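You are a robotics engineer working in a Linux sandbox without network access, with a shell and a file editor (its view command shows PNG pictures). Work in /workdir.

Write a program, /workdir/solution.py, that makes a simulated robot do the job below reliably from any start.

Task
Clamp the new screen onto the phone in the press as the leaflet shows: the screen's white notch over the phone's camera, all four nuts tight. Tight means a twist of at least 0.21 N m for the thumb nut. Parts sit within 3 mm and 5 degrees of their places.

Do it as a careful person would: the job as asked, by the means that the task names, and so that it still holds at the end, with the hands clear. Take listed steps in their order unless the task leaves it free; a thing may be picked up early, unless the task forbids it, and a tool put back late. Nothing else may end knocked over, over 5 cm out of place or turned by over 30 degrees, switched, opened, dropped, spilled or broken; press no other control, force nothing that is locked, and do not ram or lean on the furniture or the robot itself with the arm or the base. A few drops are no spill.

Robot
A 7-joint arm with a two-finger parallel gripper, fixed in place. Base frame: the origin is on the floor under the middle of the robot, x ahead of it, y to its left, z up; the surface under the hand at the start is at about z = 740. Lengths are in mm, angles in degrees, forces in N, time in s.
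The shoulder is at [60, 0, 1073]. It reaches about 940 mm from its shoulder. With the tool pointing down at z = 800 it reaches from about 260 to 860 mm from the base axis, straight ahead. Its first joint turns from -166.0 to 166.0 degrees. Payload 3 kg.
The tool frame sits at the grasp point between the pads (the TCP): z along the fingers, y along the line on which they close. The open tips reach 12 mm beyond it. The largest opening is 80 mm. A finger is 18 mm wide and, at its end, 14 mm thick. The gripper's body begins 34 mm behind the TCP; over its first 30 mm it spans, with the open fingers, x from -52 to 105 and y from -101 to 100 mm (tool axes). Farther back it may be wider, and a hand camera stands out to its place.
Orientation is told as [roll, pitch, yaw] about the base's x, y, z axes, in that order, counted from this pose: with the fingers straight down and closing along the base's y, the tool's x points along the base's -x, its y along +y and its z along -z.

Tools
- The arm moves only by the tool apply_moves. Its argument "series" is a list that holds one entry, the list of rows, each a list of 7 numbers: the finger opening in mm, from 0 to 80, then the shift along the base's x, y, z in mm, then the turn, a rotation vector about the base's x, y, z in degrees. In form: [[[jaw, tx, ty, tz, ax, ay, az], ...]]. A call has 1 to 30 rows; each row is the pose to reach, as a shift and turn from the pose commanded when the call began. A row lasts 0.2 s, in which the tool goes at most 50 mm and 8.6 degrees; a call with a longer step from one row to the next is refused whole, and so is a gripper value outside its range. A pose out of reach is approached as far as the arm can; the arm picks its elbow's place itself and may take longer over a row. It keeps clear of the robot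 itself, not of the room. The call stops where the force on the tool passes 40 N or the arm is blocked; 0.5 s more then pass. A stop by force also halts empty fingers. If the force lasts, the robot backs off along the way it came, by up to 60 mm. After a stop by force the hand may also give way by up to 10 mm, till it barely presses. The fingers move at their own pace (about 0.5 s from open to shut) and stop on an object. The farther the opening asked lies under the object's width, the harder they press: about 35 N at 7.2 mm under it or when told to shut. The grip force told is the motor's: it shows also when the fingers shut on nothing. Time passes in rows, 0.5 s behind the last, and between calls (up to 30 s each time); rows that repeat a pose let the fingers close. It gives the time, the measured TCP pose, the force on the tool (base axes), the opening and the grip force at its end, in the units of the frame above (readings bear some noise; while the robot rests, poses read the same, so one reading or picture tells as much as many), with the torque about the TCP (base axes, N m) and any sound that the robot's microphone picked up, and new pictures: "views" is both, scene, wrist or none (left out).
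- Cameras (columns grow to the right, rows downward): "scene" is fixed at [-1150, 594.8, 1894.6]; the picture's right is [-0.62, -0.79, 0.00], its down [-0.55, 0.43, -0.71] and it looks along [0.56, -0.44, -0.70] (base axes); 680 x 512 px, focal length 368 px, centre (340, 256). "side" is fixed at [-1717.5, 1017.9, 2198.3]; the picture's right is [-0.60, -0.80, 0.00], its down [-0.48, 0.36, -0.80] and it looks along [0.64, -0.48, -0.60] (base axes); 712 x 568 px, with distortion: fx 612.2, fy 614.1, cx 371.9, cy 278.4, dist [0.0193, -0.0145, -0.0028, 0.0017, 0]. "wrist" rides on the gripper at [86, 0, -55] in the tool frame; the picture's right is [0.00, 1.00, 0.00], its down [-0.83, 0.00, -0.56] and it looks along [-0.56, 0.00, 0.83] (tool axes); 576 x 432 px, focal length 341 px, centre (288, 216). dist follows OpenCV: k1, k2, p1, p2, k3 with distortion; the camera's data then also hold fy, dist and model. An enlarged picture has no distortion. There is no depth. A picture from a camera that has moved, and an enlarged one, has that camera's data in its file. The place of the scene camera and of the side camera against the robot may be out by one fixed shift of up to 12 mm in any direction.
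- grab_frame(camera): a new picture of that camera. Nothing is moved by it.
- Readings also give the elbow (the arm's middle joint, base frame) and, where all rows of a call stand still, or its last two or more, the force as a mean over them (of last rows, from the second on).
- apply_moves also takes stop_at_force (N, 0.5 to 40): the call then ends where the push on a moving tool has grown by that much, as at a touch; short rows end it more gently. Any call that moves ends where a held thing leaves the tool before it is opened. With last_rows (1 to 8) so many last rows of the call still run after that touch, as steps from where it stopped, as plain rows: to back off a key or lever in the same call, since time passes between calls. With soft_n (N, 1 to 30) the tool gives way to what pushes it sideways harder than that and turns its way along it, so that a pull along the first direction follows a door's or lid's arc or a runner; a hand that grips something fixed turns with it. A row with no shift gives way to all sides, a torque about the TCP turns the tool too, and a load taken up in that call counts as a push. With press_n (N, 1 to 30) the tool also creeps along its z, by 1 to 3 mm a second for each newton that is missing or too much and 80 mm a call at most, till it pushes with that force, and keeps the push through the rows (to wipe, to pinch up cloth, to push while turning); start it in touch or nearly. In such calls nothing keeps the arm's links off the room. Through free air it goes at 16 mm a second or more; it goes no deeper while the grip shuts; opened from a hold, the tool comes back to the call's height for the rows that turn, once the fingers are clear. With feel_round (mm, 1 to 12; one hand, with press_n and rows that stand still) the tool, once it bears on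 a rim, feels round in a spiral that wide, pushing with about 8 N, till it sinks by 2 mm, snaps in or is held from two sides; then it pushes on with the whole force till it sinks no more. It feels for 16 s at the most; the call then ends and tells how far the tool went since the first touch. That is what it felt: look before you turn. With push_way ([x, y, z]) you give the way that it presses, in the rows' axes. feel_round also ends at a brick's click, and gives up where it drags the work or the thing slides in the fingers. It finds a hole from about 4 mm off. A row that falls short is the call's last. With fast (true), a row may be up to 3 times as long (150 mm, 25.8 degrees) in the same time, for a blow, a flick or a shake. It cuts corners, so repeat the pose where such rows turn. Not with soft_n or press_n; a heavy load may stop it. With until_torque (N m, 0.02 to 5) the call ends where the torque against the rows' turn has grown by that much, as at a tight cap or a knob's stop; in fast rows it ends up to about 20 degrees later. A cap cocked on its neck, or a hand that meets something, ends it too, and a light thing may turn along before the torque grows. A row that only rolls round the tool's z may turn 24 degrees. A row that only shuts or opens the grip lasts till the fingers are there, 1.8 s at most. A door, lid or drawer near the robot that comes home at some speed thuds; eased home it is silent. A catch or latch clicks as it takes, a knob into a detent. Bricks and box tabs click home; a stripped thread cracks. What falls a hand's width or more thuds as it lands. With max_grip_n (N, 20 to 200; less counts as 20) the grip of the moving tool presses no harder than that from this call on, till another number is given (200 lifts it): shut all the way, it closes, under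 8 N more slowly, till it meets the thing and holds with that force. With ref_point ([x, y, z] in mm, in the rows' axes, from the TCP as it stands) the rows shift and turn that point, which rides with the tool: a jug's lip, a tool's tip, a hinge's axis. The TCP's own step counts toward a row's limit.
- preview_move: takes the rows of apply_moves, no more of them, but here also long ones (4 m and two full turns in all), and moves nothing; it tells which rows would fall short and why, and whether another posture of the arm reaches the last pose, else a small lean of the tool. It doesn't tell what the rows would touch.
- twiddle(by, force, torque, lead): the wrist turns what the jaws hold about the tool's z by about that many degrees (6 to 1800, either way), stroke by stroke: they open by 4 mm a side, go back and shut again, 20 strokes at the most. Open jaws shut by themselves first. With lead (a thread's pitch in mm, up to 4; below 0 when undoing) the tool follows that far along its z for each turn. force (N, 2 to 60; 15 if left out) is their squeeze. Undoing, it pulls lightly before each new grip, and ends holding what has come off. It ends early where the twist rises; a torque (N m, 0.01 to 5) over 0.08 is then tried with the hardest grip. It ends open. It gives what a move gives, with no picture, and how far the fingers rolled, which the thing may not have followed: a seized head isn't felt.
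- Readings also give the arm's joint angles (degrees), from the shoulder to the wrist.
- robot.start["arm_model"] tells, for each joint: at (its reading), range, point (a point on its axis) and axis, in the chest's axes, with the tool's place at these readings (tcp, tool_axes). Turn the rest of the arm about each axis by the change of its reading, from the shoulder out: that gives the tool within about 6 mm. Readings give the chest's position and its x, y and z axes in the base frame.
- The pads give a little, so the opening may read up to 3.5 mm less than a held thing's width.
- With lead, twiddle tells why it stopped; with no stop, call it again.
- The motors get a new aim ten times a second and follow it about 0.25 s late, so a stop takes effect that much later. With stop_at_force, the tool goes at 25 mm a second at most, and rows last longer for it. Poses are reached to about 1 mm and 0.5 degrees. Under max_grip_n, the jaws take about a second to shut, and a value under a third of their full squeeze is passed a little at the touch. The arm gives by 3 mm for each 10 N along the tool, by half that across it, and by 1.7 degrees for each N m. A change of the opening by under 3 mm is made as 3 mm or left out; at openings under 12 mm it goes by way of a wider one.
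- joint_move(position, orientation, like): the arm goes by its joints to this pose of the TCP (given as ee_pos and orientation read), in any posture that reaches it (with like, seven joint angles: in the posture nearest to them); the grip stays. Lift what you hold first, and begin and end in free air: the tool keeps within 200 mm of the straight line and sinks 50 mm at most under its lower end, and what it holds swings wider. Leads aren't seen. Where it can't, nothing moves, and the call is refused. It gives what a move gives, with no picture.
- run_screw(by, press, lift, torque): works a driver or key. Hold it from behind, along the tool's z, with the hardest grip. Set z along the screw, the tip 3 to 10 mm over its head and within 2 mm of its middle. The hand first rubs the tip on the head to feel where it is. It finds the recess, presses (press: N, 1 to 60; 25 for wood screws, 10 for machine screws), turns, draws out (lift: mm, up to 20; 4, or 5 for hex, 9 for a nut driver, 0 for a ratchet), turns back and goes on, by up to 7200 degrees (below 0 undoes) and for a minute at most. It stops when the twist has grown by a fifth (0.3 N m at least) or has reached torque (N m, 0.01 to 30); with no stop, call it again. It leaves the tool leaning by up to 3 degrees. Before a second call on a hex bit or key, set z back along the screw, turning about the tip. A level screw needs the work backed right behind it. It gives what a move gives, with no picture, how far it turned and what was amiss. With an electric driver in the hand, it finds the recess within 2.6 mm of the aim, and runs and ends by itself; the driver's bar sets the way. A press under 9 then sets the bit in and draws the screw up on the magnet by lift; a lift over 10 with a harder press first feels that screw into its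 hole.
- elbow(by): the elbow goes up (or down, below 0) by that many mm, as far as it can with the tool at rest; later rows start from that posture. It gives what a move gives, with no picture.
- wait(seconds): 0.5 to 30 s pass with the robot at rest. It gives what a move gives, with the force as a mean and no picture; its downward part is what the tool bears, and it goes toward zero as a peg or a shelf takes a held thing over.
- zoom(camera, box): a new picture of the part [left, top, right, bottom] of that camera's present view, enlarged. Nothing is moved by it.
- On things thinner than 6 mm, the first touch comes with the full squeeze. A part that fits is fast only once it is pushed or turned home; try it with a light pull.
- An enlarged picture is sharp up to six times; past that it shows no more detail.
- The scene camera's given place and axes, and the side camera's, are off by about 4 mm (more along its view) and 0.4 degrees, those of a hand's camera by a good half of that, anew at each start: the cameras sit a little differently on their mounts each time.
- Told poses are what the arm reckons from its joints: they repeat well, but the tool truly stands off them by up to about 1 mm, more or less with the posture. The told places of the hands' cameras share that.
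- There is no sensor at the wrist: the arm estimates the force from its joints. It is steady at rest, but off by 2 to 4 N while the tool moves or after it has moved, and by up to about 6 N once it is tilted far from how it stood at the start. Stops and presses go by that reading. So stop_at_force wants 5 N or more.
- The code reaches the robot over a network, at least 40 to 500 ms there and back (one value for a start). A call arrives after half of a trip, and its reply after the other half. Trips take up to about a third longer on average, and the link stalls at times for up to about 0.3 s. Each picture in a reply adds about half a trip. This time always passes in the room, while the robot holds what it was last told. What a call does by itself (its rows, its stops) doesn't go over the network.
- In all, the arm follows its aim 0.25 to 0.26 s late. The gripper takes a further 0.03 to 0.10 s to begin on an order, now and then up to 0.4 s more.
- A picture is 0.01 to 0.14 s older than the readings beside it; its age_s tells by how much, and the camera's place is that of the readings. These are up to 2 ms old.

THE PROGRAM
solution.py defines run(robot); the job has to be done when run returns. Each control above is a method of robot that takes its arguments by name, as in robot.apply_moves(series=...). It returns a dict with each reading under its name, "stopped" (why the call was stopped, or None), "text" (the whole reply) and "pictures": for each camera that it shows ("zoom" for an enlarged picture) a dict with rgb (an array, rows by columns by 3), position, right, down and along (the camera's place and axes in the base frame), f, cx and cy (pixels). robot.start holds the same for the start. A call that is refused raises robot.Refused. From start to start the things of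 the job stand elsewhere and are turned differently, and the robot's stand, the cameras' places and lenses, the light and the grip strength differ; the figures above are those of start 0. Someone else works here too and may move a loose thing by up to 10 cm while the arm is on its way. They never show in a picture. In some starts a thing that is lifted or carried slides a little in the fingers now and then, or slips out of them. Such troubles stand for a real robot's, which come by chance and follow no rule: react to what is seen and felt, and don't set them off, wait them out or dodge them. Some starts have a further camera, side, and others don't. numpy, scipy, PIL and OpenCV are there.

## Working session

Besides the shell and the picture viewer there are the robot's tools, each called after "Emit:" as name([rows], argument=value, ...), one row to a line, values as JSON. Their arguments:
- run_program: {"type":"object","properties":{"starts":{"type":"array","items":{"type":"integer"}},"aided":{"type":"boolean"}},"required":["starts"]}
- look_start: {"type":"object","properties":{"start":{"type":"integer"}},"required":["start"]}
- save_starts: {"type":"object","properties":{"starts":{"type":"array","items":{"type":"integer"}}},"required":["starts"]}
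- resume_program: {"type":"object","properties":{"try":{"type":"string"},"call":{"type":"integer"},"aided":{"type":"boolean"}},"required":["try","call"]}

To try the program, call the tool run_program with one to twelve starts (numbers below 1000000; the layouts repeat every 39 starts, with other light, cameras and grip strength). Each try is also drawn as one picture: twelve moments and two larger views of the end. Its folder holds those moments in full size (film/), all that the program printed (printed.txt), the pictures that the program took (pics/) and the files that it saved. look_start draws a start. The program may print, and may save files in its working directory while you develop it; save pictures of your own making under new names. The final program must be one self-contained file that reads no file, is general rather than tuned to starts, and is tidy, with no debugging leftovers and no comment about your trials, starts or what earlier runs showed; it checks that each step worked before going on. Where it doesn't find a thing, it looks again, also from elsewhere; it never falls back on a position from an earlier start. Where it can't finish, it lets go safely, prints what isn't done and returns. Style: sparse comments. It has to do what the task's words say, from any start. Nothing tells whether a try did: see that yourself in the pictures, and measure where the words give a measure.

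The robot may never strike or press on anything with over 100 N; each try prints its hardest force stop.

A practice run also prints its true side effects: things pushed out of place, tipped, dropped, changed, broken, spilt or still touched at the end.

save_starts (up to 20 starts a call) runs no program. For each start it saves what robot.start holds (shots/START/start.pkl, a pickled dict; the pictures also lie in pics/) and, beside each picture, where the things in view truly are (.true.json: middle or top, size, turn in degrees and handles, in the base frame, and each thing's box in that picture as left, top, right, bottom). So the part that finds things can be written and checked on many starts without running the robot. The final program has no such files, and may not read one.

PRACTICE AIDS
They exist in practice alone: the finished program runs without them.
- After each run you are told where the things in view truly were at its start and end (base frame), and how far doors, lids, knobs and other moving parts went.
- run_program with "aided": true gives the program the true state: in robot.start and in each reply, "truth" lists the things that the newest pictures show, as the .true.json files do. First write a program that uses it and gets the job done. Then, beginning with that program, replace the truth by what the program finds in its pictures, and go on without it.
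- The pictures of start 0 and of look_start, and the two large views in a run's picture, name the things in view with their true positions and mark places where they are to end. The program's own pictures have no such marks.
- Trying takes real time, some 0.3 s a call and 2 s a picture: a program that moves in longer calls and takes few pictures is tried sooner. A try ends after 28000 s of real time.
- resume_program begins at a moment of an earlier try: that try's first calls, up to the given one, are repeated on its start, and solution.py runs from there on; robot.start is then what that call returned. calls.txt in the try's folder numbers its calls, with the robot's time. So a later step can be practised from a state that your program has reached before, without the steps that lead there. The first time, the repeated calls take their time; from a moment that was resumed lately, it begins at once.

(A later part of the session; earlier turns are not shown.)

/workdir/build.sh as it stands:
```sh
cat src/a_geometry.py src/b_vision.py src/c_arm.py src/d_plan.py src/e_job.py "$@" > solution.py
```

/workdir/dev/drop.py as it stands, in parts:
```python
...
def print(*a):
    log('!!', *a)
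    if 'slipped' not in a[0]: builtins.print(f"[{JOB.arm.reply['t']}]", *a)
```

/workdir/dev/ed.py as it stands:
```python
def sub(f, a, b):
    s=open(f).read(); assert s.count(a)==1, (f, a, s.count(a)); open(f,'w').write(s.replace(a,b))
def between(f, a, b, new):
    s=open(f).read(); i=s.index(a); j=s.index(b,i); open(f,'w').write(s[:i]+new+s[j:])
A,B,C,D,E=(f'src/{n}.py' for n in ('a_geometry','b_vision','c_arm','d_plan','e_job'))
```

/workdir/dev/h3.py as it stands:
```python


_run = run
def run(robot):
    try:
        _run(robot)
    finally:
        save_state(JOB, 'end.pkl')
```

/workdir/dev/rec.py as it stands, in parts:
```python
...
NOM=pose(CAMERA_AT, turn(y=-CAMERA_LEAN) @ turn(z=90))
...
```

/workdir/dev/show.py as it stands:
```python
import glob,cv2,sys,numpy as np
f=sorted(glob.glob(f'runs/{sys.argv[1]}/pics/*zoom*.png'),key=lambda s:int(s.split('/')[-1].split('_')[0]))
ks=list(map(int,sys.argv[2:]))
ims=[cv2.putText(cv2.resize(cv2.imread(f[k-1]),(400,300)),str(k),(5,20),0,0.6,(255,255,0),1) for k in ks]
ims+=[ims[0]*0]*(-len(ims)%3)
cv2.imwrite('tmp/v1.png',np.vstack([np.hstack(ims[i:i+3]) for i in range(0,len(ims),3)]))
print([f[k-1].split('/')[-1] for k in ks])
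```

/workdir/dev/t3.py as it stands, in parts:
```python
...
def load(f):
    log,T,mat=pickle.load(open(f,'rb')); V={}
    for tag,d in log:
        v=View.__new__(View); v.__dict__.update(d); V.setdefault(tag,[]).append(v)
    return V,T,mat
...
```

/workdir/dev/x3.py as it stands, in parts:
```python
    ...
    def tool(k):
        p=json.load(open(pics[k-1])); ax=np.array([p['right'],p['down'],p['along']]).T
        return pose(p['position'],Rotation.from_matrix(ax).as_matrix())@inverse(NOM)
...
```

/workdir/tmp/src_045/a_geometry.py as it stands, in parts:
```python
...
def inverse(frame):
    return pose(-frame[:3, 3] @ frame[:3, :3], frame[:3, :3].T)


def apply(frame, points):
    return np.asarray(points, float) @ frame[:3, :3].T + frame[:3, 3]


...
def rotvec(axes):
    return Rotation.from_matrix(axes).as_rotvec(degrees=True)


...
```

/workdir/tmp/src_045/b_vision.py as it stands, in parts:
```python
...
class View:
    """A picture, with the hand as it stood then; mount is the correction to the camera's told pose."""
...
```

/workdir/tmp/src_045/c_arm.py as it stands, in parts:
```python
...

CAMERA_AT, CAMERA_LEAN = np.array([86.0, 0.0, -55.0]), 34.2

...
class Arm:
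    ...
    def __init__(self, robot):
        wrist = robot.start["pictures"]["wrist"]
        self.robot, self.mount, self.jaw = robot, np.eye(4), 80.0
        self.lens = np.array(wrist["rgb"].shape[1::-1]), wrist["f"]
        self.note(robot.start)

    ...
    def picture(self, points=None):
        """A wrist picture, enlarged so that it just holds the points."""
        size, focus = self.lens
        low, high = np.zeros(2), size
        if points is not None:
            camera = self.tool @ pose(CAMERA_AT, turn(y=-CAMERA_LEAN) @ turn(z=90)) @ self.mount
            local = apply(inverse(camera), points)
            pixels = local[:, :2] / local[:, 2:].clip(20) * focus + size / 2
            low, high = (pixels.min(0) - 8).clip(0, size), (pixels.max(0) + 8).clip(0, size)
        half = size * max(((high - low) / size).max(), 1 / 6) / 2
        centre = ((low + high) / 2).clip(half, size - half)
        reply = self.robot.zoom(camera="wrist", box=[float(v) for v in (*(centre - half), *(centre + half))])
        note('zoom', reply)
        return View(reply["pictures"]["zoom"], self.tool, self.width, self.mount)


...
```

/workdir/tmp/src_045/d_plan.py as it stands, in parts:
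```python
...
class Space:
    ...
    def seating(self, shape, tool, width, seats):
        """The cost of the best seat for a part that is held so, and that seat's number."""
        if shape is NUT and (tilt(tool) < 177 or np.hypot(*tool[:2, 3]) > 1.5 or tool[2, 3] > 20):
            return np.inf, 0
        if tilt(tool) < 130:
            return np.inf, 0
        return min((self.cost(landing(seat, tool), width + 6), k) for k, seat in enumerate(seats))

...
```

```bash
cd /workdir && grep stop runs/049_start394/log.txt runs/049_start415/log.txt | cut -c1-220; cat > dev/x6.py <<'EOF'
exec(open('dev/rec.py').read())
for f in sorted(glob.glob('runs/049_*/data.pkl')):
    D=pickle.load(open(f,'rb'))
    A=np.vstack([np.c_[T[:3,:3],np.eye(3)] for T,C,q in D]); b=np.concatenate([C[:3,3]-T[:3,3] for T,C,q in D])
    x=np.linalg.lstsq(A,b,rcond=None)[0]; r=(A@x-b).reshape(-1,3)
    rot=np.array([rotvec((C@inverse(NOM))[:3,:3]@T[:3,:3].T) for T,C,q in D])
    print(f,'m',x[:3],'c',x[3:],'res sd',r.std(0),'max',abs(r).max(),'rot',rot.mean(0),rot.std(0))
    for T,C,q in D[:16]: print('   ',T[:3,3].round(),C[:3,3]-apply(T,CAMERA_AT))
EOF
python3 dev/x6.py
```

```text
runs/049_start394/log.txt:['stopped', 'text', '6.00 times; it has an f, cx and cy of its own', 'truth', 'pictures']
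runs/049_start394/log.txt:16.7     stop: stopped in row 19: the force on the tool passed its limit at 40 N (the readings are from after the stop); the  [602.0, 14.7, 1121.5] [-1.9, 0.8, 1.9]
runs/049_start394/log.txt:18.3     stop: stopped in row 5: the force on the tool passed its limit at 40 N (the readings are from after the stop); the c [559.8, -6.2, 1122.5] [-6.0, 2.6, 4.4]
runs/049_start415/log.txt:['stopped', 'text', '6.00 times; it has an f, cx and cy of its own', 'truth', 'pictures']
runs/049_start415/log.txt:15.7     stop: stopped in row 19: the force on the tool passed its limit at 40 N (the readings are from after the stop); the  [600.9, 15.1, 1120.8] [-1.5, -0.5, 0.8]
runs/049_start415/log.txt:17.2     stop: stopped in row 4: the force on the tool passed its limit at 40 N (the readings are from after the stop); the c [566.2, -2.5, 1121.4] [-3.3, 2.5, 3.1]
runs/049_start0/data.pkl m [ 85.53  -0.06 -54.75] c [ 0.6  -0.68  0.89] res sd [0.29 0.19 0.29] max 0.7028986483551307 rot [ 0.08 -0.04 -0.03] [0.06 0.06 0.06]
    [ 382.  307. 1083.] [ 1.01 -0.86  0.48]
    [ 229.  498. 1131.] [-0.01 -0.54  0.49]
    [ 241.  335. 1140.] [ 0.9  -1.03  0.66]
    [ 644.  -19. 1117.] [ 0.94 -0.75  0.41]
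    [ 454. -128. 1128.] [0.14 0.03 0.69]
    [ 648.  196. 1149.] [ 0.23 -0.42 -0.05]
    [ 371.  357. 1090.] [ 0.08 -0.34  1.02]
    [ 548.   95. 1143.] [ 0.39 -0.32  0.47]
    [ 425.  276. 1122.] [ 1.15 -0.34  0.7 ]
    [ 214.  406. 1124.] [ 1.26 -1.03  1.04]
    [ 288.  374. 1142.] [ 1.14 -0.78  0.6 ]
    [ 547.  -43. 1136.] [ 1.21 -0.76  0.57]
    [ 461.  150. 1086.] [1.17 0.03 0.83]
    [ 350.  314. 1146.] [ 1.18 -0.34  0.68]
    [ 501.  410. 1111.] [ 0.28 -0.7   0.5 ]
    [ 548.  202. 1149.] [ 0.27 -0.37  1.18]
runs/049_start19/data.pkl m [ 85.6   -0.05 -54.84] c [ 0.01 -1.    0.87] res sd [0.26 0.24 0.26] max 0.700286264171524 rot [ 0.   -0.11 -0.05] [0.03 0.03 0.03]
    [ 382.  308. 1083.] [ 0.12 -1.1   0.42]
    [ 228.  498. 1131.] [ 0.1  -0.82  0.79]
    [ 242.  335. 1140.] [ 0.28 -1.05  0.43]
    [ 646.  -25. 1118.] [ 0.39 -1.2   0.52]
    [ 452. -121. 1126.] [ 0.34 -0.44  0.95]
    [ 647.  195. 1149.] [ 0.43 -0.72  0.58]
    [ 372.  356. 1089.] [-0.98 -0.08  0.86]
    [ 547.   94. 1143.] [-0.21 -1.1   0.51]
    [ 424.  276. 1121.] [ 0.5  -0.82  0.68]
    [ 215.  406. 1124.] [ 0.53 -1.05  0.52]
    [ 287.  374. 1141.] [ 0.54 -0.88  1.3 ]
    [ 546.  -42. 1135.] [ 0.31 -1.02  0.9 ]
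    [ 461.  150. 1086.] [-0.19 -0.86  0.73]
    [ 351.  314. 1146.] [ 0.24 -0.62  1.01]
    [ 501.  410. 1111.] [-0.19 -0.92  1.05]
    [ 549.  202. 1150.] [-0.53 -1.24  0.19]
runs/049_start394/data.pkl m [ 85.72   0.02 -54.87] c [ 0.96 -0.01  0.74] res sd [0.13 0.2  0.22] max 0.5030440800042157 rot [-0.03 -0.01  0.01] [0.04 0.04 0.06]
    [ 382.  307. 1084.] [1.32 0.4  0.32]
    [ 229.  498. 1131.] [0.71 0.1  0.59]
    [ 241.  335. 1140.] [ 1.1  -0.21  0.76]
    [ 602.   15. 1122.] [ 1.27 -0.07  0.48]
    [ 560.   -6. 1122.] [1.46 0.24 0.64]
    [ 648.  195. 1146.] [0.89 0.08 0.68]
    [ 372.  356. 1091.] [0.77 0.07 0.21]
    [ 548.   95. 1143.] [0.64 0.09 0.67]
    [ 425.  276. 1121.] [ 0.89 -0.09  1.14]
    [ 216.  406. 1124.] [1.26 0.07 0.62]
    [ 288.  373. 1142.] [1.28 0.08 0.73]
    [ 547.  -42. 1136.] [ 1.15 -0.27  0.37]
    [ 460.  149. 1086.] [0.89 0.59 0.9 ]
    [ 351.  314. 1146.] [1.28 0.09 0.58]
    [ 501.  410. 1111.] [ 0.76 -0.2   0.7 ]
    [ 549.  202. 1150.] [0.49 0.26 0.39]
runs/049_start415/data.pkl m [ 85.67  -0.02 -53.75] c [-1.08  0.02  1.88] res sd [0.2  0.16 0.15] max 0.3730005093100601 rot [ 0.09 -0.03  0.02] [0.05 0.04 0.06]
    [ 382.  307. 1083.] [-1.13 -0.26  0.78]
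    [ 228.  498. 1131.] [-1.05 -0.14  0.49]
    [ 241.  335. 1140.] [-1.3  -0.36  0.86]
    [ 601.   15. 1121.] [-0.68  0.04  0.63]
    [ 566.   -2. 1121.] [-0.48  0.21  0.56]
    [ 647.  195. 1148.] [-1.31  0.32  0.62]
    [ 372.  356. 1089.] [-1.5   0.19  0.67]
    [ 547.   95. 1142.] [-1.14  0.46  0.89]
    [ 424.  276. 1121.] [-0.48  0.18  0.84]
    [ 216.  406. 1123.] [-1.17 -0.06  0.43]
    [ 288.  374. 1141.] [-0.44  0.05  0.54]
    [ 546.  -42. 1136.] [-0.31 -0.14  0.72]
    [ 461.  150. 1086.] [-1.32  0.54  0.44]
    [ 350.  314. 1145.] [-0.94  0.77  0.89]
    [ 501.  410. 1111.] [-1.17 -0.22  0.55]
    [ 548.  203. 1150.] [-1.41  0.21  0.64]
```

```bash
cd /workdir && python3 - <<'EOF'
exec(open('dev/ed.py').read())
sub(C,'np.array([86.0, 0.0, -55.0]), 34.2','np.array([85.7, 0.0, -54.9]), 34.2')
sub(C,'''        self.robot, self.mount, self.jaw = robot, np.eye(4), 80.0
''','''        self.robot, self.mount, self.shifts, self.jaw = robot, np.eye(4), [], 80.0
''')
sub(C,'''        return View(reply["pictures"]["zoom"], self.tool, self.width, self.mount)
''','''        picture = reply["pictures"]["zoom"]
        # The camera's told place may stand off the tool's by a small, steady shift along the floor.
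        self.shifts.append(picture["position"] - apply(self.tool, CAMERA_AT))
        position = picture["position"] - np.median(self.shifts, 0).clip(-1.5, 1.5) * (1, 1, 0)
        return View({**picture, "position": position}, self.tool, self.width, self.mount)
''')
sub(D,'np.hypot(*tool[:2, 3]) > 1.5 or','np.hypot(*tool[:2, 3]) > 2 or')
EOF
grep -n "zoom\|twiddle" runs/045_start415/calls.txt | awk '/zoom/{n++} {print n, $2, $4}' | sed -n '30,52p' | tr '\n' ';'; python3 dev/show.py 045_start415 37 38 39 40 41 42 43 44 45
```

```text
30 186.5 zoom;31 190.6 zoom;32 196.7 zoom;33 210.7 zoom;34 211.2 zoom;35 224.3 zoom;36 227.8 zoom;37 232.4 zoom;38 244.9 zoom;39 245.2 zoom;40 254.5 zoom;41 267.3 zoom;42 271.1 zoom;43 275.4 zoom;44 288.1 zoom;45 294.0 zoom;46 309.8 zoom;47 310.0 zoom;48 319.8 zoom;49 323.8 zoom;50 329.4 zoom;51 342.0 zoom;52 342.3 zoom;['172_zoom.png', '181_zoom.png', '182_zoom.png', '189_zoom.png', '196_zoom.png', '199_zoom.png', '202_zoom.png', '207_zoom.png', '210_zoom.png']
```

View /workdir/tmp/v1.png

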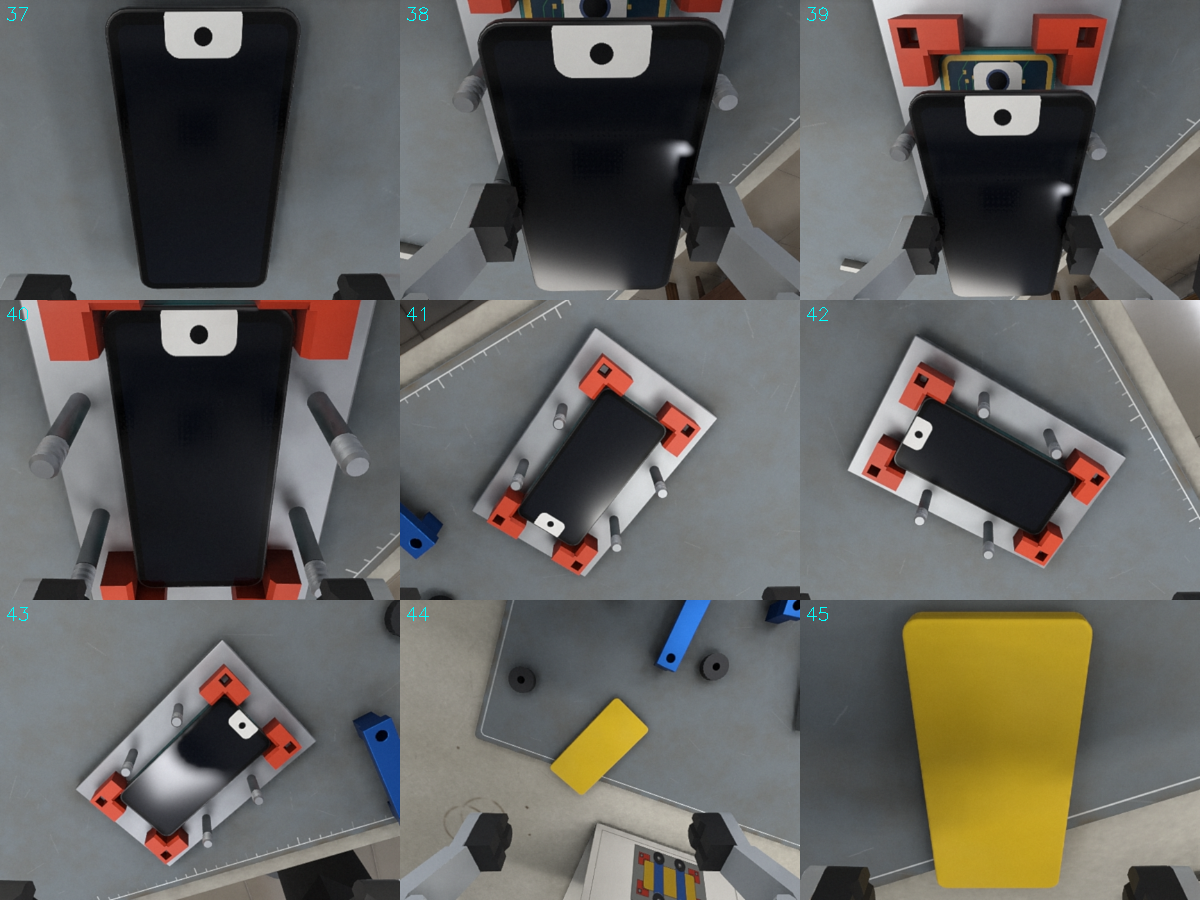

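```bash
cd /workdir && sh build.sh dev/hooks.py dev/h3.py
```

```text
(no output)
```

Emit:
run_program(starts=[394,415,14,23,5,397,406,11], aided=true)

```text
start 394: the program ran to its end; ended at 1345 s after 452 calls; force stops 0; side effects: none; picture: runs/050_start394/film.png
truly, at the start (base frame, mm): press base middle [308.0, 515.0, 773.0], turned 152.0 degrees; corner guide middle [-79.0, 628.0, 756.0], turned -53.0 degrees; corner guide middle [49.0, 660.0, 756.0], turned -42.0 degrees; corner guide middle [89.0, 720.0, 756.0], turned -34.0 degrees; corner guide middle [7.0, 709.0, 756.0], turned -19.0 degrees; screenless phone middle [205.0, 693.0, 750.0], turned -41.0 degrees; new screen middle [131.0, 619.0, 755.0], turned -45.0 degrees; rubber press pad middle [593.0, 349.0, 751.0], turned 93.0 degrees; clamp bridge middle [243.0, 334.0, 762.0], turned -11.0 degrees; clamp bridge middle [633.0, 241.0, 762.0], turned -30.0 degrees; thumb nut middle [499.0, 83.0, 753.0], turned -160.0 degrees; thumb nut middle [512.0, 178.0, 753.0], turned -7.0 degrees; thumb nut middle [542.0, 259.0, 753.0], turned 104.0 degrees; thumb nut middle [431.0, 169.0, 753.0], turned -39.0 degrees; grey work mat middle [283.0, 467.0, 747.0], turned -45.0 degrees
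truly, at the end (base frame, mm): press base middle [307.0, 515.0, 773.0], turned 152.0 degrees; corner guide middle [348.0, 462.0, 768.0], turned -118.0 degrees; corner guide middle [375.0, 512.0, 768.0], turned -28.0 degrees; corner guide middle [267.0, 569.0, 768.0], turned 62.0 degrees; corner guide middle [240.0, 518.0, 768.0], turned 152.0 degrees; screenless phone middle [308.0, 516.0, 762.0], turned -28.0 degrees; new screen middle [308.0, 515.0, 768.0], turned -28.0 degrees; rubber press pad middle [308.0, 515.0, 774.0], turned 152.0 degrees; clamp bridge middle [331.0, 503.0, 774.0], turned -27.0 degrees; clamp bridge middle [284.0, 528.0, 774.0], turned -28.0 degrees; thumb nut middle [350.0, 540.0, 797.0], turned -130.0 degrees; thumb nut middle [304.0, 564.0, 797.0], turned 31.0 degrees; thumb nut middle [311.0, 466.0, 797.0], turned 108.0 degrees; thumb nut middle [265.0, 490.0, 797.0], turned 12.0 degrees; grey work mat middle [283.0, 467.0, 747.0], turned -45.0 degrees; screen press leaflet middle [468.0, 705.0, 873.0], turned -42.0 degrees
[131.4] Trying again: the corner guide is not where it was.
[1344.6] The screen is clamped and all four nuts are tight.

start 415: the program ran to its end; ended at 1326 s after 454 calls; force stops 0; side effects: none; picture: runs/050_start415/film.png
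truly, at the start (base frame, mm): press base middle [249.0, 419.0, 773.0], turned -19.0 degrees; corner guide middle [103.0, 718.0, 756.0], turned -62.0 degrees; corner guide middle [-36.0, 736.0, 756.0], turned 76.0 degrees; corner guide middle [7.0, 711.0, 756.0], turned -18.0 degrees; corner guide middle [-78.0, 669.0, 756.0], turned 45.0 degrees; screenless phone middle [158.0, 762.0, 750.0], turned -57.0 degrees; new screen middle [131.0, 619.0, 755.0], turned -45.0 degrees; rubber press pad middle [576.0, 362.0, 751.0], turned 22.0 degrees; clamp bridge middle [314.0, 272.0, 762.0], turned -35.0 degrees; clamp bridge middle [435.0, 272.0, 762.0], turned -48.0 degrees; thumb nut middle [419.0, 330.0, 753.0], turned -118.0 degrees; thumb nut middle [479.0, 209.0, 753.0], turned 44.0 degrees; thumb nut middle [619.0, 253.0, 753.0], turned -172.0 degrees; thumb nut middle [393.0, 174.0, 753.0], turned -166.0 degrees; grey work mat middle [283.0, 467.0, 747.0], turned -45.0 degrees
truly, at the end (base frame, mm): press base middle [249.0, 418.0, 773.0], turned -19.0 degrees; corner guide middle [315.0, 426.0, 768.0], turned -21.0 degrees; corner guide middle [182.0, 411.0, 768.0], turned 160.0 degrees; corner guide middle [201.0, 465.0, 768.0], turned 70.0 degrees; corner guide middle [296.0, 371.0, 768.0], turned -109.0 degrees; screenless phone middle [249.0, 418.0, 762.0], turned -19.0 degrees; new screen middle [248.0, 418.0, 768.0], turned -19.0 degrees; rubber press pad middle [248.0, 418.0, 774.0], turned 161.0 degrees; clamp bridge middle [273.0, 410.0, 774.0], turned -18.0 degrees; clamp bridge middle [224.0, 428.0, 774.0], turned -19.0 degrees; thumb nut middle [259.0, 370.0, 797.0], turned -137.0 degrees; thumb nut middle [238.0, 467.0, 797.0], turned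 89.0 degrees; thumb nut middle [210.0, 387.0, 797.0], turned -159.0 degrees; thumb nut middle [287.0, 449.0, 797.0], turned -160.0 degrees; grey work mat middle [283.0, 467.0, 747.0], turned -45.0 degrees; screen press leaflet middle [545.0, 677.0, 873.0], turned -46.0 degrees
[379.2] Trying again: the fingers did not get hold of the thumb nut.
[1326.5] The screen is clamped and all four nuts are tight.

start 14: the program ran to its end; ended at 1446 s after 445 calls; force stops 0; side effects: none; picture: runs/050_start14/film.png
truly, at the start (base frame, mm): press base middle [320.0, 419.0, 773.0], turned 82.0 degrees; corner guide middle [146.0, 332.0, 756.0], turned 36.0 degrees; corner guide middle [-62.0, 653.0, 756.0], turned -83.0 degrees; corner guide middle [109.0, 666.0, 756.0], turned -98.0 degrees; corner guide middle [-93.0, 578.0, 756.0], turned -135.0 degrees; screenless phone middle [205.0, 622.0, 750.0], turned -41.0 degrees; new screen middle [131.0, 548.0, 755.0], turned -45.0 degrees; rubber press pad middle [547.0, 302.0, 751.0], turned -37.0 degrees; clamp bridge middle [218.0, 286.0, 762.0], turned -127.0 degrees; clamp bridge middle [502.0, 232.0, 762.0], turned 46.0 degrees; thumb nut middle [428.0, 103.0, 753.0], turned 78.0 degrees; thumb nut middle [357.0, 145.0, 753.0], turned 35.0 degrees; thumb nut middle [467.0, 192.0, 753.0], turned 128.0 degrees; thumb nut middle [560.0, 83.0, 753.0], turned 132.0 degrees; grey work mat middle [283.0, 396.0, 747.0], turned -45.0 degrees; screen press leaflet middle [547.0, 556.0, 873.0], turned -48.0 degrees
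truly, at the end (base frame, mm): press base middle [319.0, 418.0, 773.0], turned 82.0 degrees; corner guide middle [356.0, 474.0, 768.0], turned -8.0 degrees; corner guide middle [299.0, 482.0, 768.0], turned 82.0 degrees; corner guide middle [283.0, 362.0, 768.0], turned 172.0 degrees; corner guide middle [339.0, 354.0, 768.0], turned -99.0 degrees; screenless phone middle [320.0, 418.0, 762.0], turned -98.0 degrees; new screen middle [320.0, 417.0, 768.0], turned -98.0 degrees; rubber press pad middle [319.0, 418.0, 774.0], turned 82.0 degrees; clamp bridge middle [316.0, 392.0, 774.0], turned 81.0 degrees; clamp bridge middle [322.0, 443.0, 774.0], turned -98.0 degrees; thumb nut middle [364.0, 438.0, 797.0], turned 106.0 degrees; thumb nut middle [281.0, 449.0, 797.0], turned 58.0 degrees; thumb nut middle [274.0, 398.0, 797.0], turned 147.0 degrees; thumb nut middle [357.0, 387.0, 797.0], turned 155.0 degrees; grey work mat middle [283.0, 396.0, 747.0], turned -45.0 degrees; screen press leaflet middle [547.0, 556.0, 873.0], turned -48.0 degrees
[263.8] Trying again: the screen was not seen where it had been.
[1445.5] The screen is clamped and all four nuts are tight.

start 23: the program ran to its end; ended at 1415 s after 496 calls; force stops 0; side effects: none; picture: runs/050_start23/film.png
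truly, at the start (base frame, mm): press base middle [393.0, 621.0, 773.0], turned 42.0 degrees; corner guide middle [474.0, 413.0, 756.0], turned -68.0 degrees; corner guide middle [21.0, 617.0, 755.0], turned -167.0 degrees; corner guide middle [154.0, 742.0, 756.0], turned -31.0 degrees; corner guide middle [55.0, 759.0, 756.0], turned 46.0 degrees; screenless phone middle [267.0, 787.0, 750.0], turned 113.0 degrees; new screen middle [237.0, 654.0, 755.0], turned -45.0 degrees; rubber press pad middle [623.0, 390.0, 751.0], turned -30.0 degrees; clamp bridge middle [491.0, 357.0, 762.0], turned -41.0 degrees; clamp bridge middle [606.0, 143.0, 759.0], turned -140.0 degrees; thumb nut middle [508.0, 289.0, 753.0], turned 52.0 degrees; thumb nut middle [445.0, 274.0, 753.0], turned 50.0 degrees; thumb nut middle [472.0, 233.0, 753.0], turned 16.0 degrees; thumb nut middle [702.0, 325.0, 753.0], turned 164.0 degrees
truly, at the end (base frame, mm): press base middle [393.0, 620.0, 773.0], turned 42.0 degrees; corner guide middle [366.0, 559.0, 768.0], turned -139.0 degrees; corner guide middle [419.0, 682.0, 768.0], turned 41.0 degrees; corner guide middle [457.0, 639.0, 768.0], turned -49.0 degrees; corner guide middle [328.0, 602.0, 768.0], turned 131.0 degrees; screenless phone middle [393.0, 620.0, 762.0], turned 42.0 degrees; new screen middle [393.0, 621.0, 768.0], turned 41.0 degrees; rubber press pad middle [393.0, 621.0, 774.0], turned 42.0 degrees; clamp bridge middle [373.0, 604.0, 774.0], turned -139.0 degrees; clamp bridge middle [412.0, 638.0, 774.0], turned 42.0 degrees; thumb nut middle [345.0, 635.0, 797.0], turned 80.0 degrees; thumb nut middle [384.0, 669.0, 797.0], turned 41.0 degrees; thumb nut middle [401.0, 572.0, 797.0], turned 39.0 degrees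; thumb nut middle [440.0, 606.0, 797.0], turned -166.0 degrees; grey work mat middle [389.0, 502.0, 747.0], turned -45.0 degrees; screen press leaflet middle [647.0, 682.0, 873.0], turned -49.0 degrees
[306.3] Trying again: the clamp bridge slipped out of the fingers.
[1415.4] The screen is clamped and all four nuts are tight.

start 5: the program ran to its end; ended at 1422 s after 488 calls; force stops 0; side effects: none; picture: runs/050_start5/film.png
truly, at the start (base frame, mm): press base middle [420.0, 526.0, 773.0], turned -144.0 degrees; corner guide middle [273.0, 484.0, 756.0], turned 22.0 degrees; corner guide middle [253.0, 534.0, 756.0], turned 81.0 degrees; corner guide middle [311.0, 430.0, 756.0], turned 51.0 degrees; corner guide middle [196.0, 521.0, 756.0], turned 5.0 degrees; screenless phone middle [262.0, 779.0, 750.0], turned -141.0 degrees; new screen middle [237.0, 654.0, 755.0], turned -45.0 degrees; rubber press pad middle [592.0, 429.0, 751.0], turned 128.0 degrees; clamp bridge middle [449.0, 347.0, 762.0], turned -108.0 degrees; clamp bridge middle [578.0, 279.0, 762.0], turned -99.0 degrees; thumb nut middle [661.0, 319.0, 753.0], turned -172.0 degrees; thumb nut middle [710.0, 372.0, 753.0], turned -109.0 degrees; thumb nut middle [566.0, 152.0, 753.0], turned 51.0 degrees; thumb nut middle [713.0, 263.0, 753.0], turned -109.0 degrees; grey work mat middle [389.0, 502.0, 747.0], turned -45.0 degrees; screen press leaflet middle [661.0, 697.0, 873.0], turned -42.0 degrees
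truly, at the end (base frame, mm): press base middle [419.0, 525.0, 773.0], turned -144.0 degrees; corner guide middle [486.0, 537.0, 768.0], turned -55.0 degrees; corner guide middle [387.0, 466.0, 768.0], turned -144.0 degrees; corner guide middle [452.0, 584.0, 768.0], turned 39.0 degrees; corner guide middle [354.0, 513.0, 768.0], turned 126.0 degrees; screenless phone middle [420.0, 525.0, 762.0], turned -144.0 degrees; new screen middle [420.0, 525.0, 768.0], turned -144.0 degrees; rubber press pad middle [421.0, 525.0, 774.0], turned 36.0 degrees; clamp bridge middle [399.0, 510.0, 774.0], turned 36.0 degrees; clamp bridge middle [441.0, 540.0, 774.0], turned 36.0 degrees; thumb nut middle [416.0, 574.0, 797.0], turned -145.0 degrees; thumb nut middle [423.0, 476.0, 797.0], turned -86.0 degrees; thumb nut middle [465.0, 506.0, 797.0], turned 75.0 degrees; thumb nut middle [374.0, 544.0, 797.0], turned -87.0 degrees; grey work mat middle [389.0, 502.0, 747.0], turned -45.0 degrees; screen press leaflet middle [661.0, 697.0, 873.0], turned -42.0 degrees
[53.3] Trying again: the corner guide is not where it was.
[250.3] Trying again: the phone slipped out of the fingers.
[1422.1] The screen is clamped and all four nuts are tight.

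start 397: the program ran to its end; ended at 1424 s after 477 calls; force stops 0; side effects: none; picture: runs/050_start397/film.png
truly, at the start (base frame, mm): press base middle [341.0, 484.0, 773.0], turned -43.0 degrees; corner guide middle [130.0, 819.0, 756.0], turned 134.0 degrees; corner guide middle [191.0, 542.0, 756.0], turned -119.0 degrees; corner guide middle [138.0, 758.0, 756.0], turned -142.0 degrees; corner guide middle [77.0, 737.0, 756.0], turned -110.0 degrees; screenless phone middle [362.0, 717.0, 750.0], turned 144.0 degrees; new screen middle [202.0, 689.0, 755.0], turned -45.0 degrees; rubber press pad middle [580.0, 460.0, 751.0], turned -48.0 degrees; clamp bridge middle [238.0, 412.0, 762.0], turned -131.0 degrees; clamp bridge middle [511.0, 403.0, 762.0], turned 28.0 degrees; thumb nut middle [549.0, 176.0, 753.0], turned -83.0 degrees; thumb nut middle [392.0, 291.0, 753.0], turned 76.0 degrees; thumb nut middle [639.0, 385.0, 753.0], turned -138.0 degrees; thumb nut middle [588.0, 230.0, 753.0], turned 46.0 degrees; grey work mat middle [354.0, 537.0, 747.0], turned -45.0 degrees
truly, at the end (base frame, mm): press base middle [340.0, 483.0, 773.0], turned -44.0 degrees; corner guide middle [316.0, 546.0, 768.0], turned 46.0 degrees; corner guide middle [404.0, 462.0, 768.0], turned -44.0 degrees; corner guide middle [364.0, 420.0, 768.0], turned -133.0 degrees; corner guide middle [277.0, 504.0, 768.0], turned 138.0 degrees; screenless phone middle [340.0, 483.0, 762.0], turned -44.0 degrees; new screen middle [340.0, 483.0, 768.0], turned -43.0 degrees; rubber press pad middle [340.0, 484.0, 774.0], turned -43.0 degrees; clamp bridge middle [359.0, 465.0, 774.0], turned 136.0 degrees; clamp bridge middle [321.0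, 502.0, 774.0], turned -44.0 degrees; thumb nut middle [350.0, 531.0, 797.0], turned -55.0 degrees; thumb nut middle [388.0, 495.0, 797.0], turned 71.0 degrees; thumb nut middle [292.0, 471.0, 797.0], turned -117.0 degrees; thumb nut middle [330.0, 435.0, 797.0], turned 66.0 degrees; grey work mat middle [354.0, 537.0, 747.0], turned -45.0 degrees; screen press leaflet middle [530.0, 811.0, 873.0], turned -37.0 degrees
[265.0] Trying again: the screen slipped out of the fingers.
[311.7] Trying again: the screen slipped out of the fingers.
[1423.5] The screen is clamped and all four nuts are tight.

start 406: the program ran to its end; ended at 1536 s after 483 calls; force stops 0; side effects: none; picture: runs/050_start406/film.png
truly, at the start (base frame, mm): press base middle [358.0, 580.0, 773.0], turned -133.0 degrees; corner guide middle [131.0, 616.0, 756.0], turned 132.0 degrees; corner guide middle [61.0, 645.0, 756.0], turned 142.0 degrees; corner guide middle [4.0, 813.0, 753.0], turned -30.0 degrees; corner guide middle [-52.0, 724.0, 756.0], turned -107.0 degrees; screenless phone middle [218.0, 844.0, 750.0], turned 40.0 degrees; new screen middle [202.0, 689.0, 755.0], turned -45.0 degrees; rubber press pad middle [624.0, 431.0, 751.0], turned 148.0 degrees; clamp bridge middle [399.0, 260.0, 762.0], turned 32.0 degrees; clamp bridge middle [463.0, 350.0, 762.0], turned -144.0 degrees; thumb nut middle [518.0, 199.0, 753.0], turned -92.0 degrees; thumb nut middle [678.0, 293.0, 753.0], turned -20.0 degrees; thumb nut middle [607.0, 238.0, 753.0], turned 133.0 degrees; thumb nut middle [500.0, 264.0, 753.0], turned 6.0 degrees
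truly, at the end (base frame, mm): press base middle [356.0, 579.0, 773.0], turned -133.0 degrees; corner guide middle [377.0, 643.0, 768.0], turned 47.0 degrees; corner guide middle [294.0, 555.0, 768.0], turned 138.0 degrees; corner guide middle [335.0, 515.0, 768.0], turned -131.0 degrees; corner guide middle [419.0, 604.0, 768.0], turned -43.0 degrees; screenless phone middle [357.0, 579.0, 762.0], turned -134.0 degrees; new screen middle [357.0, 579.0, 768.0], turned -134.0 degrees; rubber press pad middle [356.0, 580.0, 774.0], turned -133.0 degrees; clamp bridge middle [374.0, 599.0, 774.0], turned 48.0 degrees; clamp bridge middle [338.0, 561.0, 774.0], turned -134.0 degrees; thumb nut middle [308.0, 589.0, 797.0], turned -61.0 degrees; thumb nut middle [369.0, 532.0, 797.0], turned 16.0 degrees; thumb nut middle [343.0, 627.0, 797.0], turned 169.0 degrees; thumb nut middle [405.0, 570.0, 797.0], turned 2.0 degrees; grey work mat middle [354.0, 537.0, 747.0], turned -45.0 degrees; screen press leaflet middle [624.0, 721.0, 873.0], turned -41.0 degrees
[267.5] Trying again: the phone slipped out of the fingers.
[1535.7] The screen is clamped and all four nuts are tight.

start 11: the program ran to its end; ended at 1271 s after 436 calls; force stops 0; side effects: none; picture: runs/050_start11/film.png
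truly, at the start (base frame, mm): press base middle [359.0, 501.0, 773.0], turned -32.0 degrees; corner guide middle [207.0, 501.0, 756.0], turned -136.0 degrees; corner guide middle [53.0, 698.0, 756.0], turned 175.0 degrees; corner guide middle [115.0, 395.0, 756.0], turned -68.0 degrees; corner guide middle [45.0, 626.0, 756.0], turned -175.0 degrees; screenless phone middle [240.0, 658.0, 750.0], turned -41.0 degrees; new screen middle [166.0, 583.0, 755.0], turned -45.0 degrees; rubber press pad middle [592.0, 346.0, 751.0], turned -61.0 degrees; clamp bridge middle [194.0, 400.0, 762.0], turned 64.0 degrees; clamp bridge middle [448.0, 186.0, 762.0], turned -83.0 degrees; thumb nut middle [462.0, 83.0, 753.0], turned -72.0 degrees; thumb nut middle [636.0, 253.0, 753.0], turned 15.0 degrees; thumb nut middle [346.0, 188.0, 753.0], turned -76.0 degrees; thumb nut middle [613.0, 186.0, 753.0], turned -138.0 degrees; grey work mat middle [318.0, 431.0, 747.0], turned -45.0 degrees
truly, at the end (base frame, mm): press base middle [359.0, 500.0, 773.0], turned -32.0 degrees; corner guide middle [396.0, 444.0, 768.0], turned -122.0 degrees; corner guide middle [426.0, 493.0, 768.0], turned -33.0 degrees; corner guide middle [322.0, 556.0, 768.0], turned 58.0 degrees; corner guide middle [292.0, 507.0, 768.0], turned 148.0 degrees; screenless phone middle [359.0, 499.0, 762.0], turned -31.0 degrees; new screen middle [359.0, 499.0, 768.0], turned -32.0 degrees; rubber press pad middle [359.0, 500.0, 774.0], turned -31.0 degrees; clamp bridge middle [381.0, 486.0, 774.0], turned -31.0 degrees; clamp bridge middle [337.0, 513.0, 774.0], turned -31.0 degrees; thumb nut middle [403.0, 522.0, 797.0], turned -39.0 degrees; thumb nut middle [315.0, 478.0, 797.0], turned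 51.0 degrees; thumb nut middle [359.0, 450.0, 797.0], turned -80.0 degrees; thumb nut middle [359.0, 549.0, 797.0], turned -104.0 degrees; grey work mat middle [318.0, 431.0, 747.0], turned -45.0 degrees; screen press leaflet middle [471.0, 725.0, 873.0], turned -47.0 degrees
[1271.0] The screen is clamped and all four nuts are tight.
```

```bash
cd /workdir && sh final.sh && wc solution.py && awk 'length>120' solution.py | wc -l && python3 -m pyflakes solution.py 2>&1 | head; grep -n "def note\|open(\|pickle\|imwrite\|truth" solution.py; cat final.sh
```

```text
757:    def note(self, reply, aim=None):
 1702 10478 85330 solution.py
0
python3.13: No module named pyflakes
757:    def note(self, reply, aim=None):
cat src/a_geometry.py src/b_vision.py src/c_arm.py src/d_plan.py src/e_job.py | grep -Ev "^\s*(if .*: )?note\(" > solution.py
python3 -c "import ast;ast.parse(open('solution.py').read())" && grep -n "[^.]note(" solution.py
```

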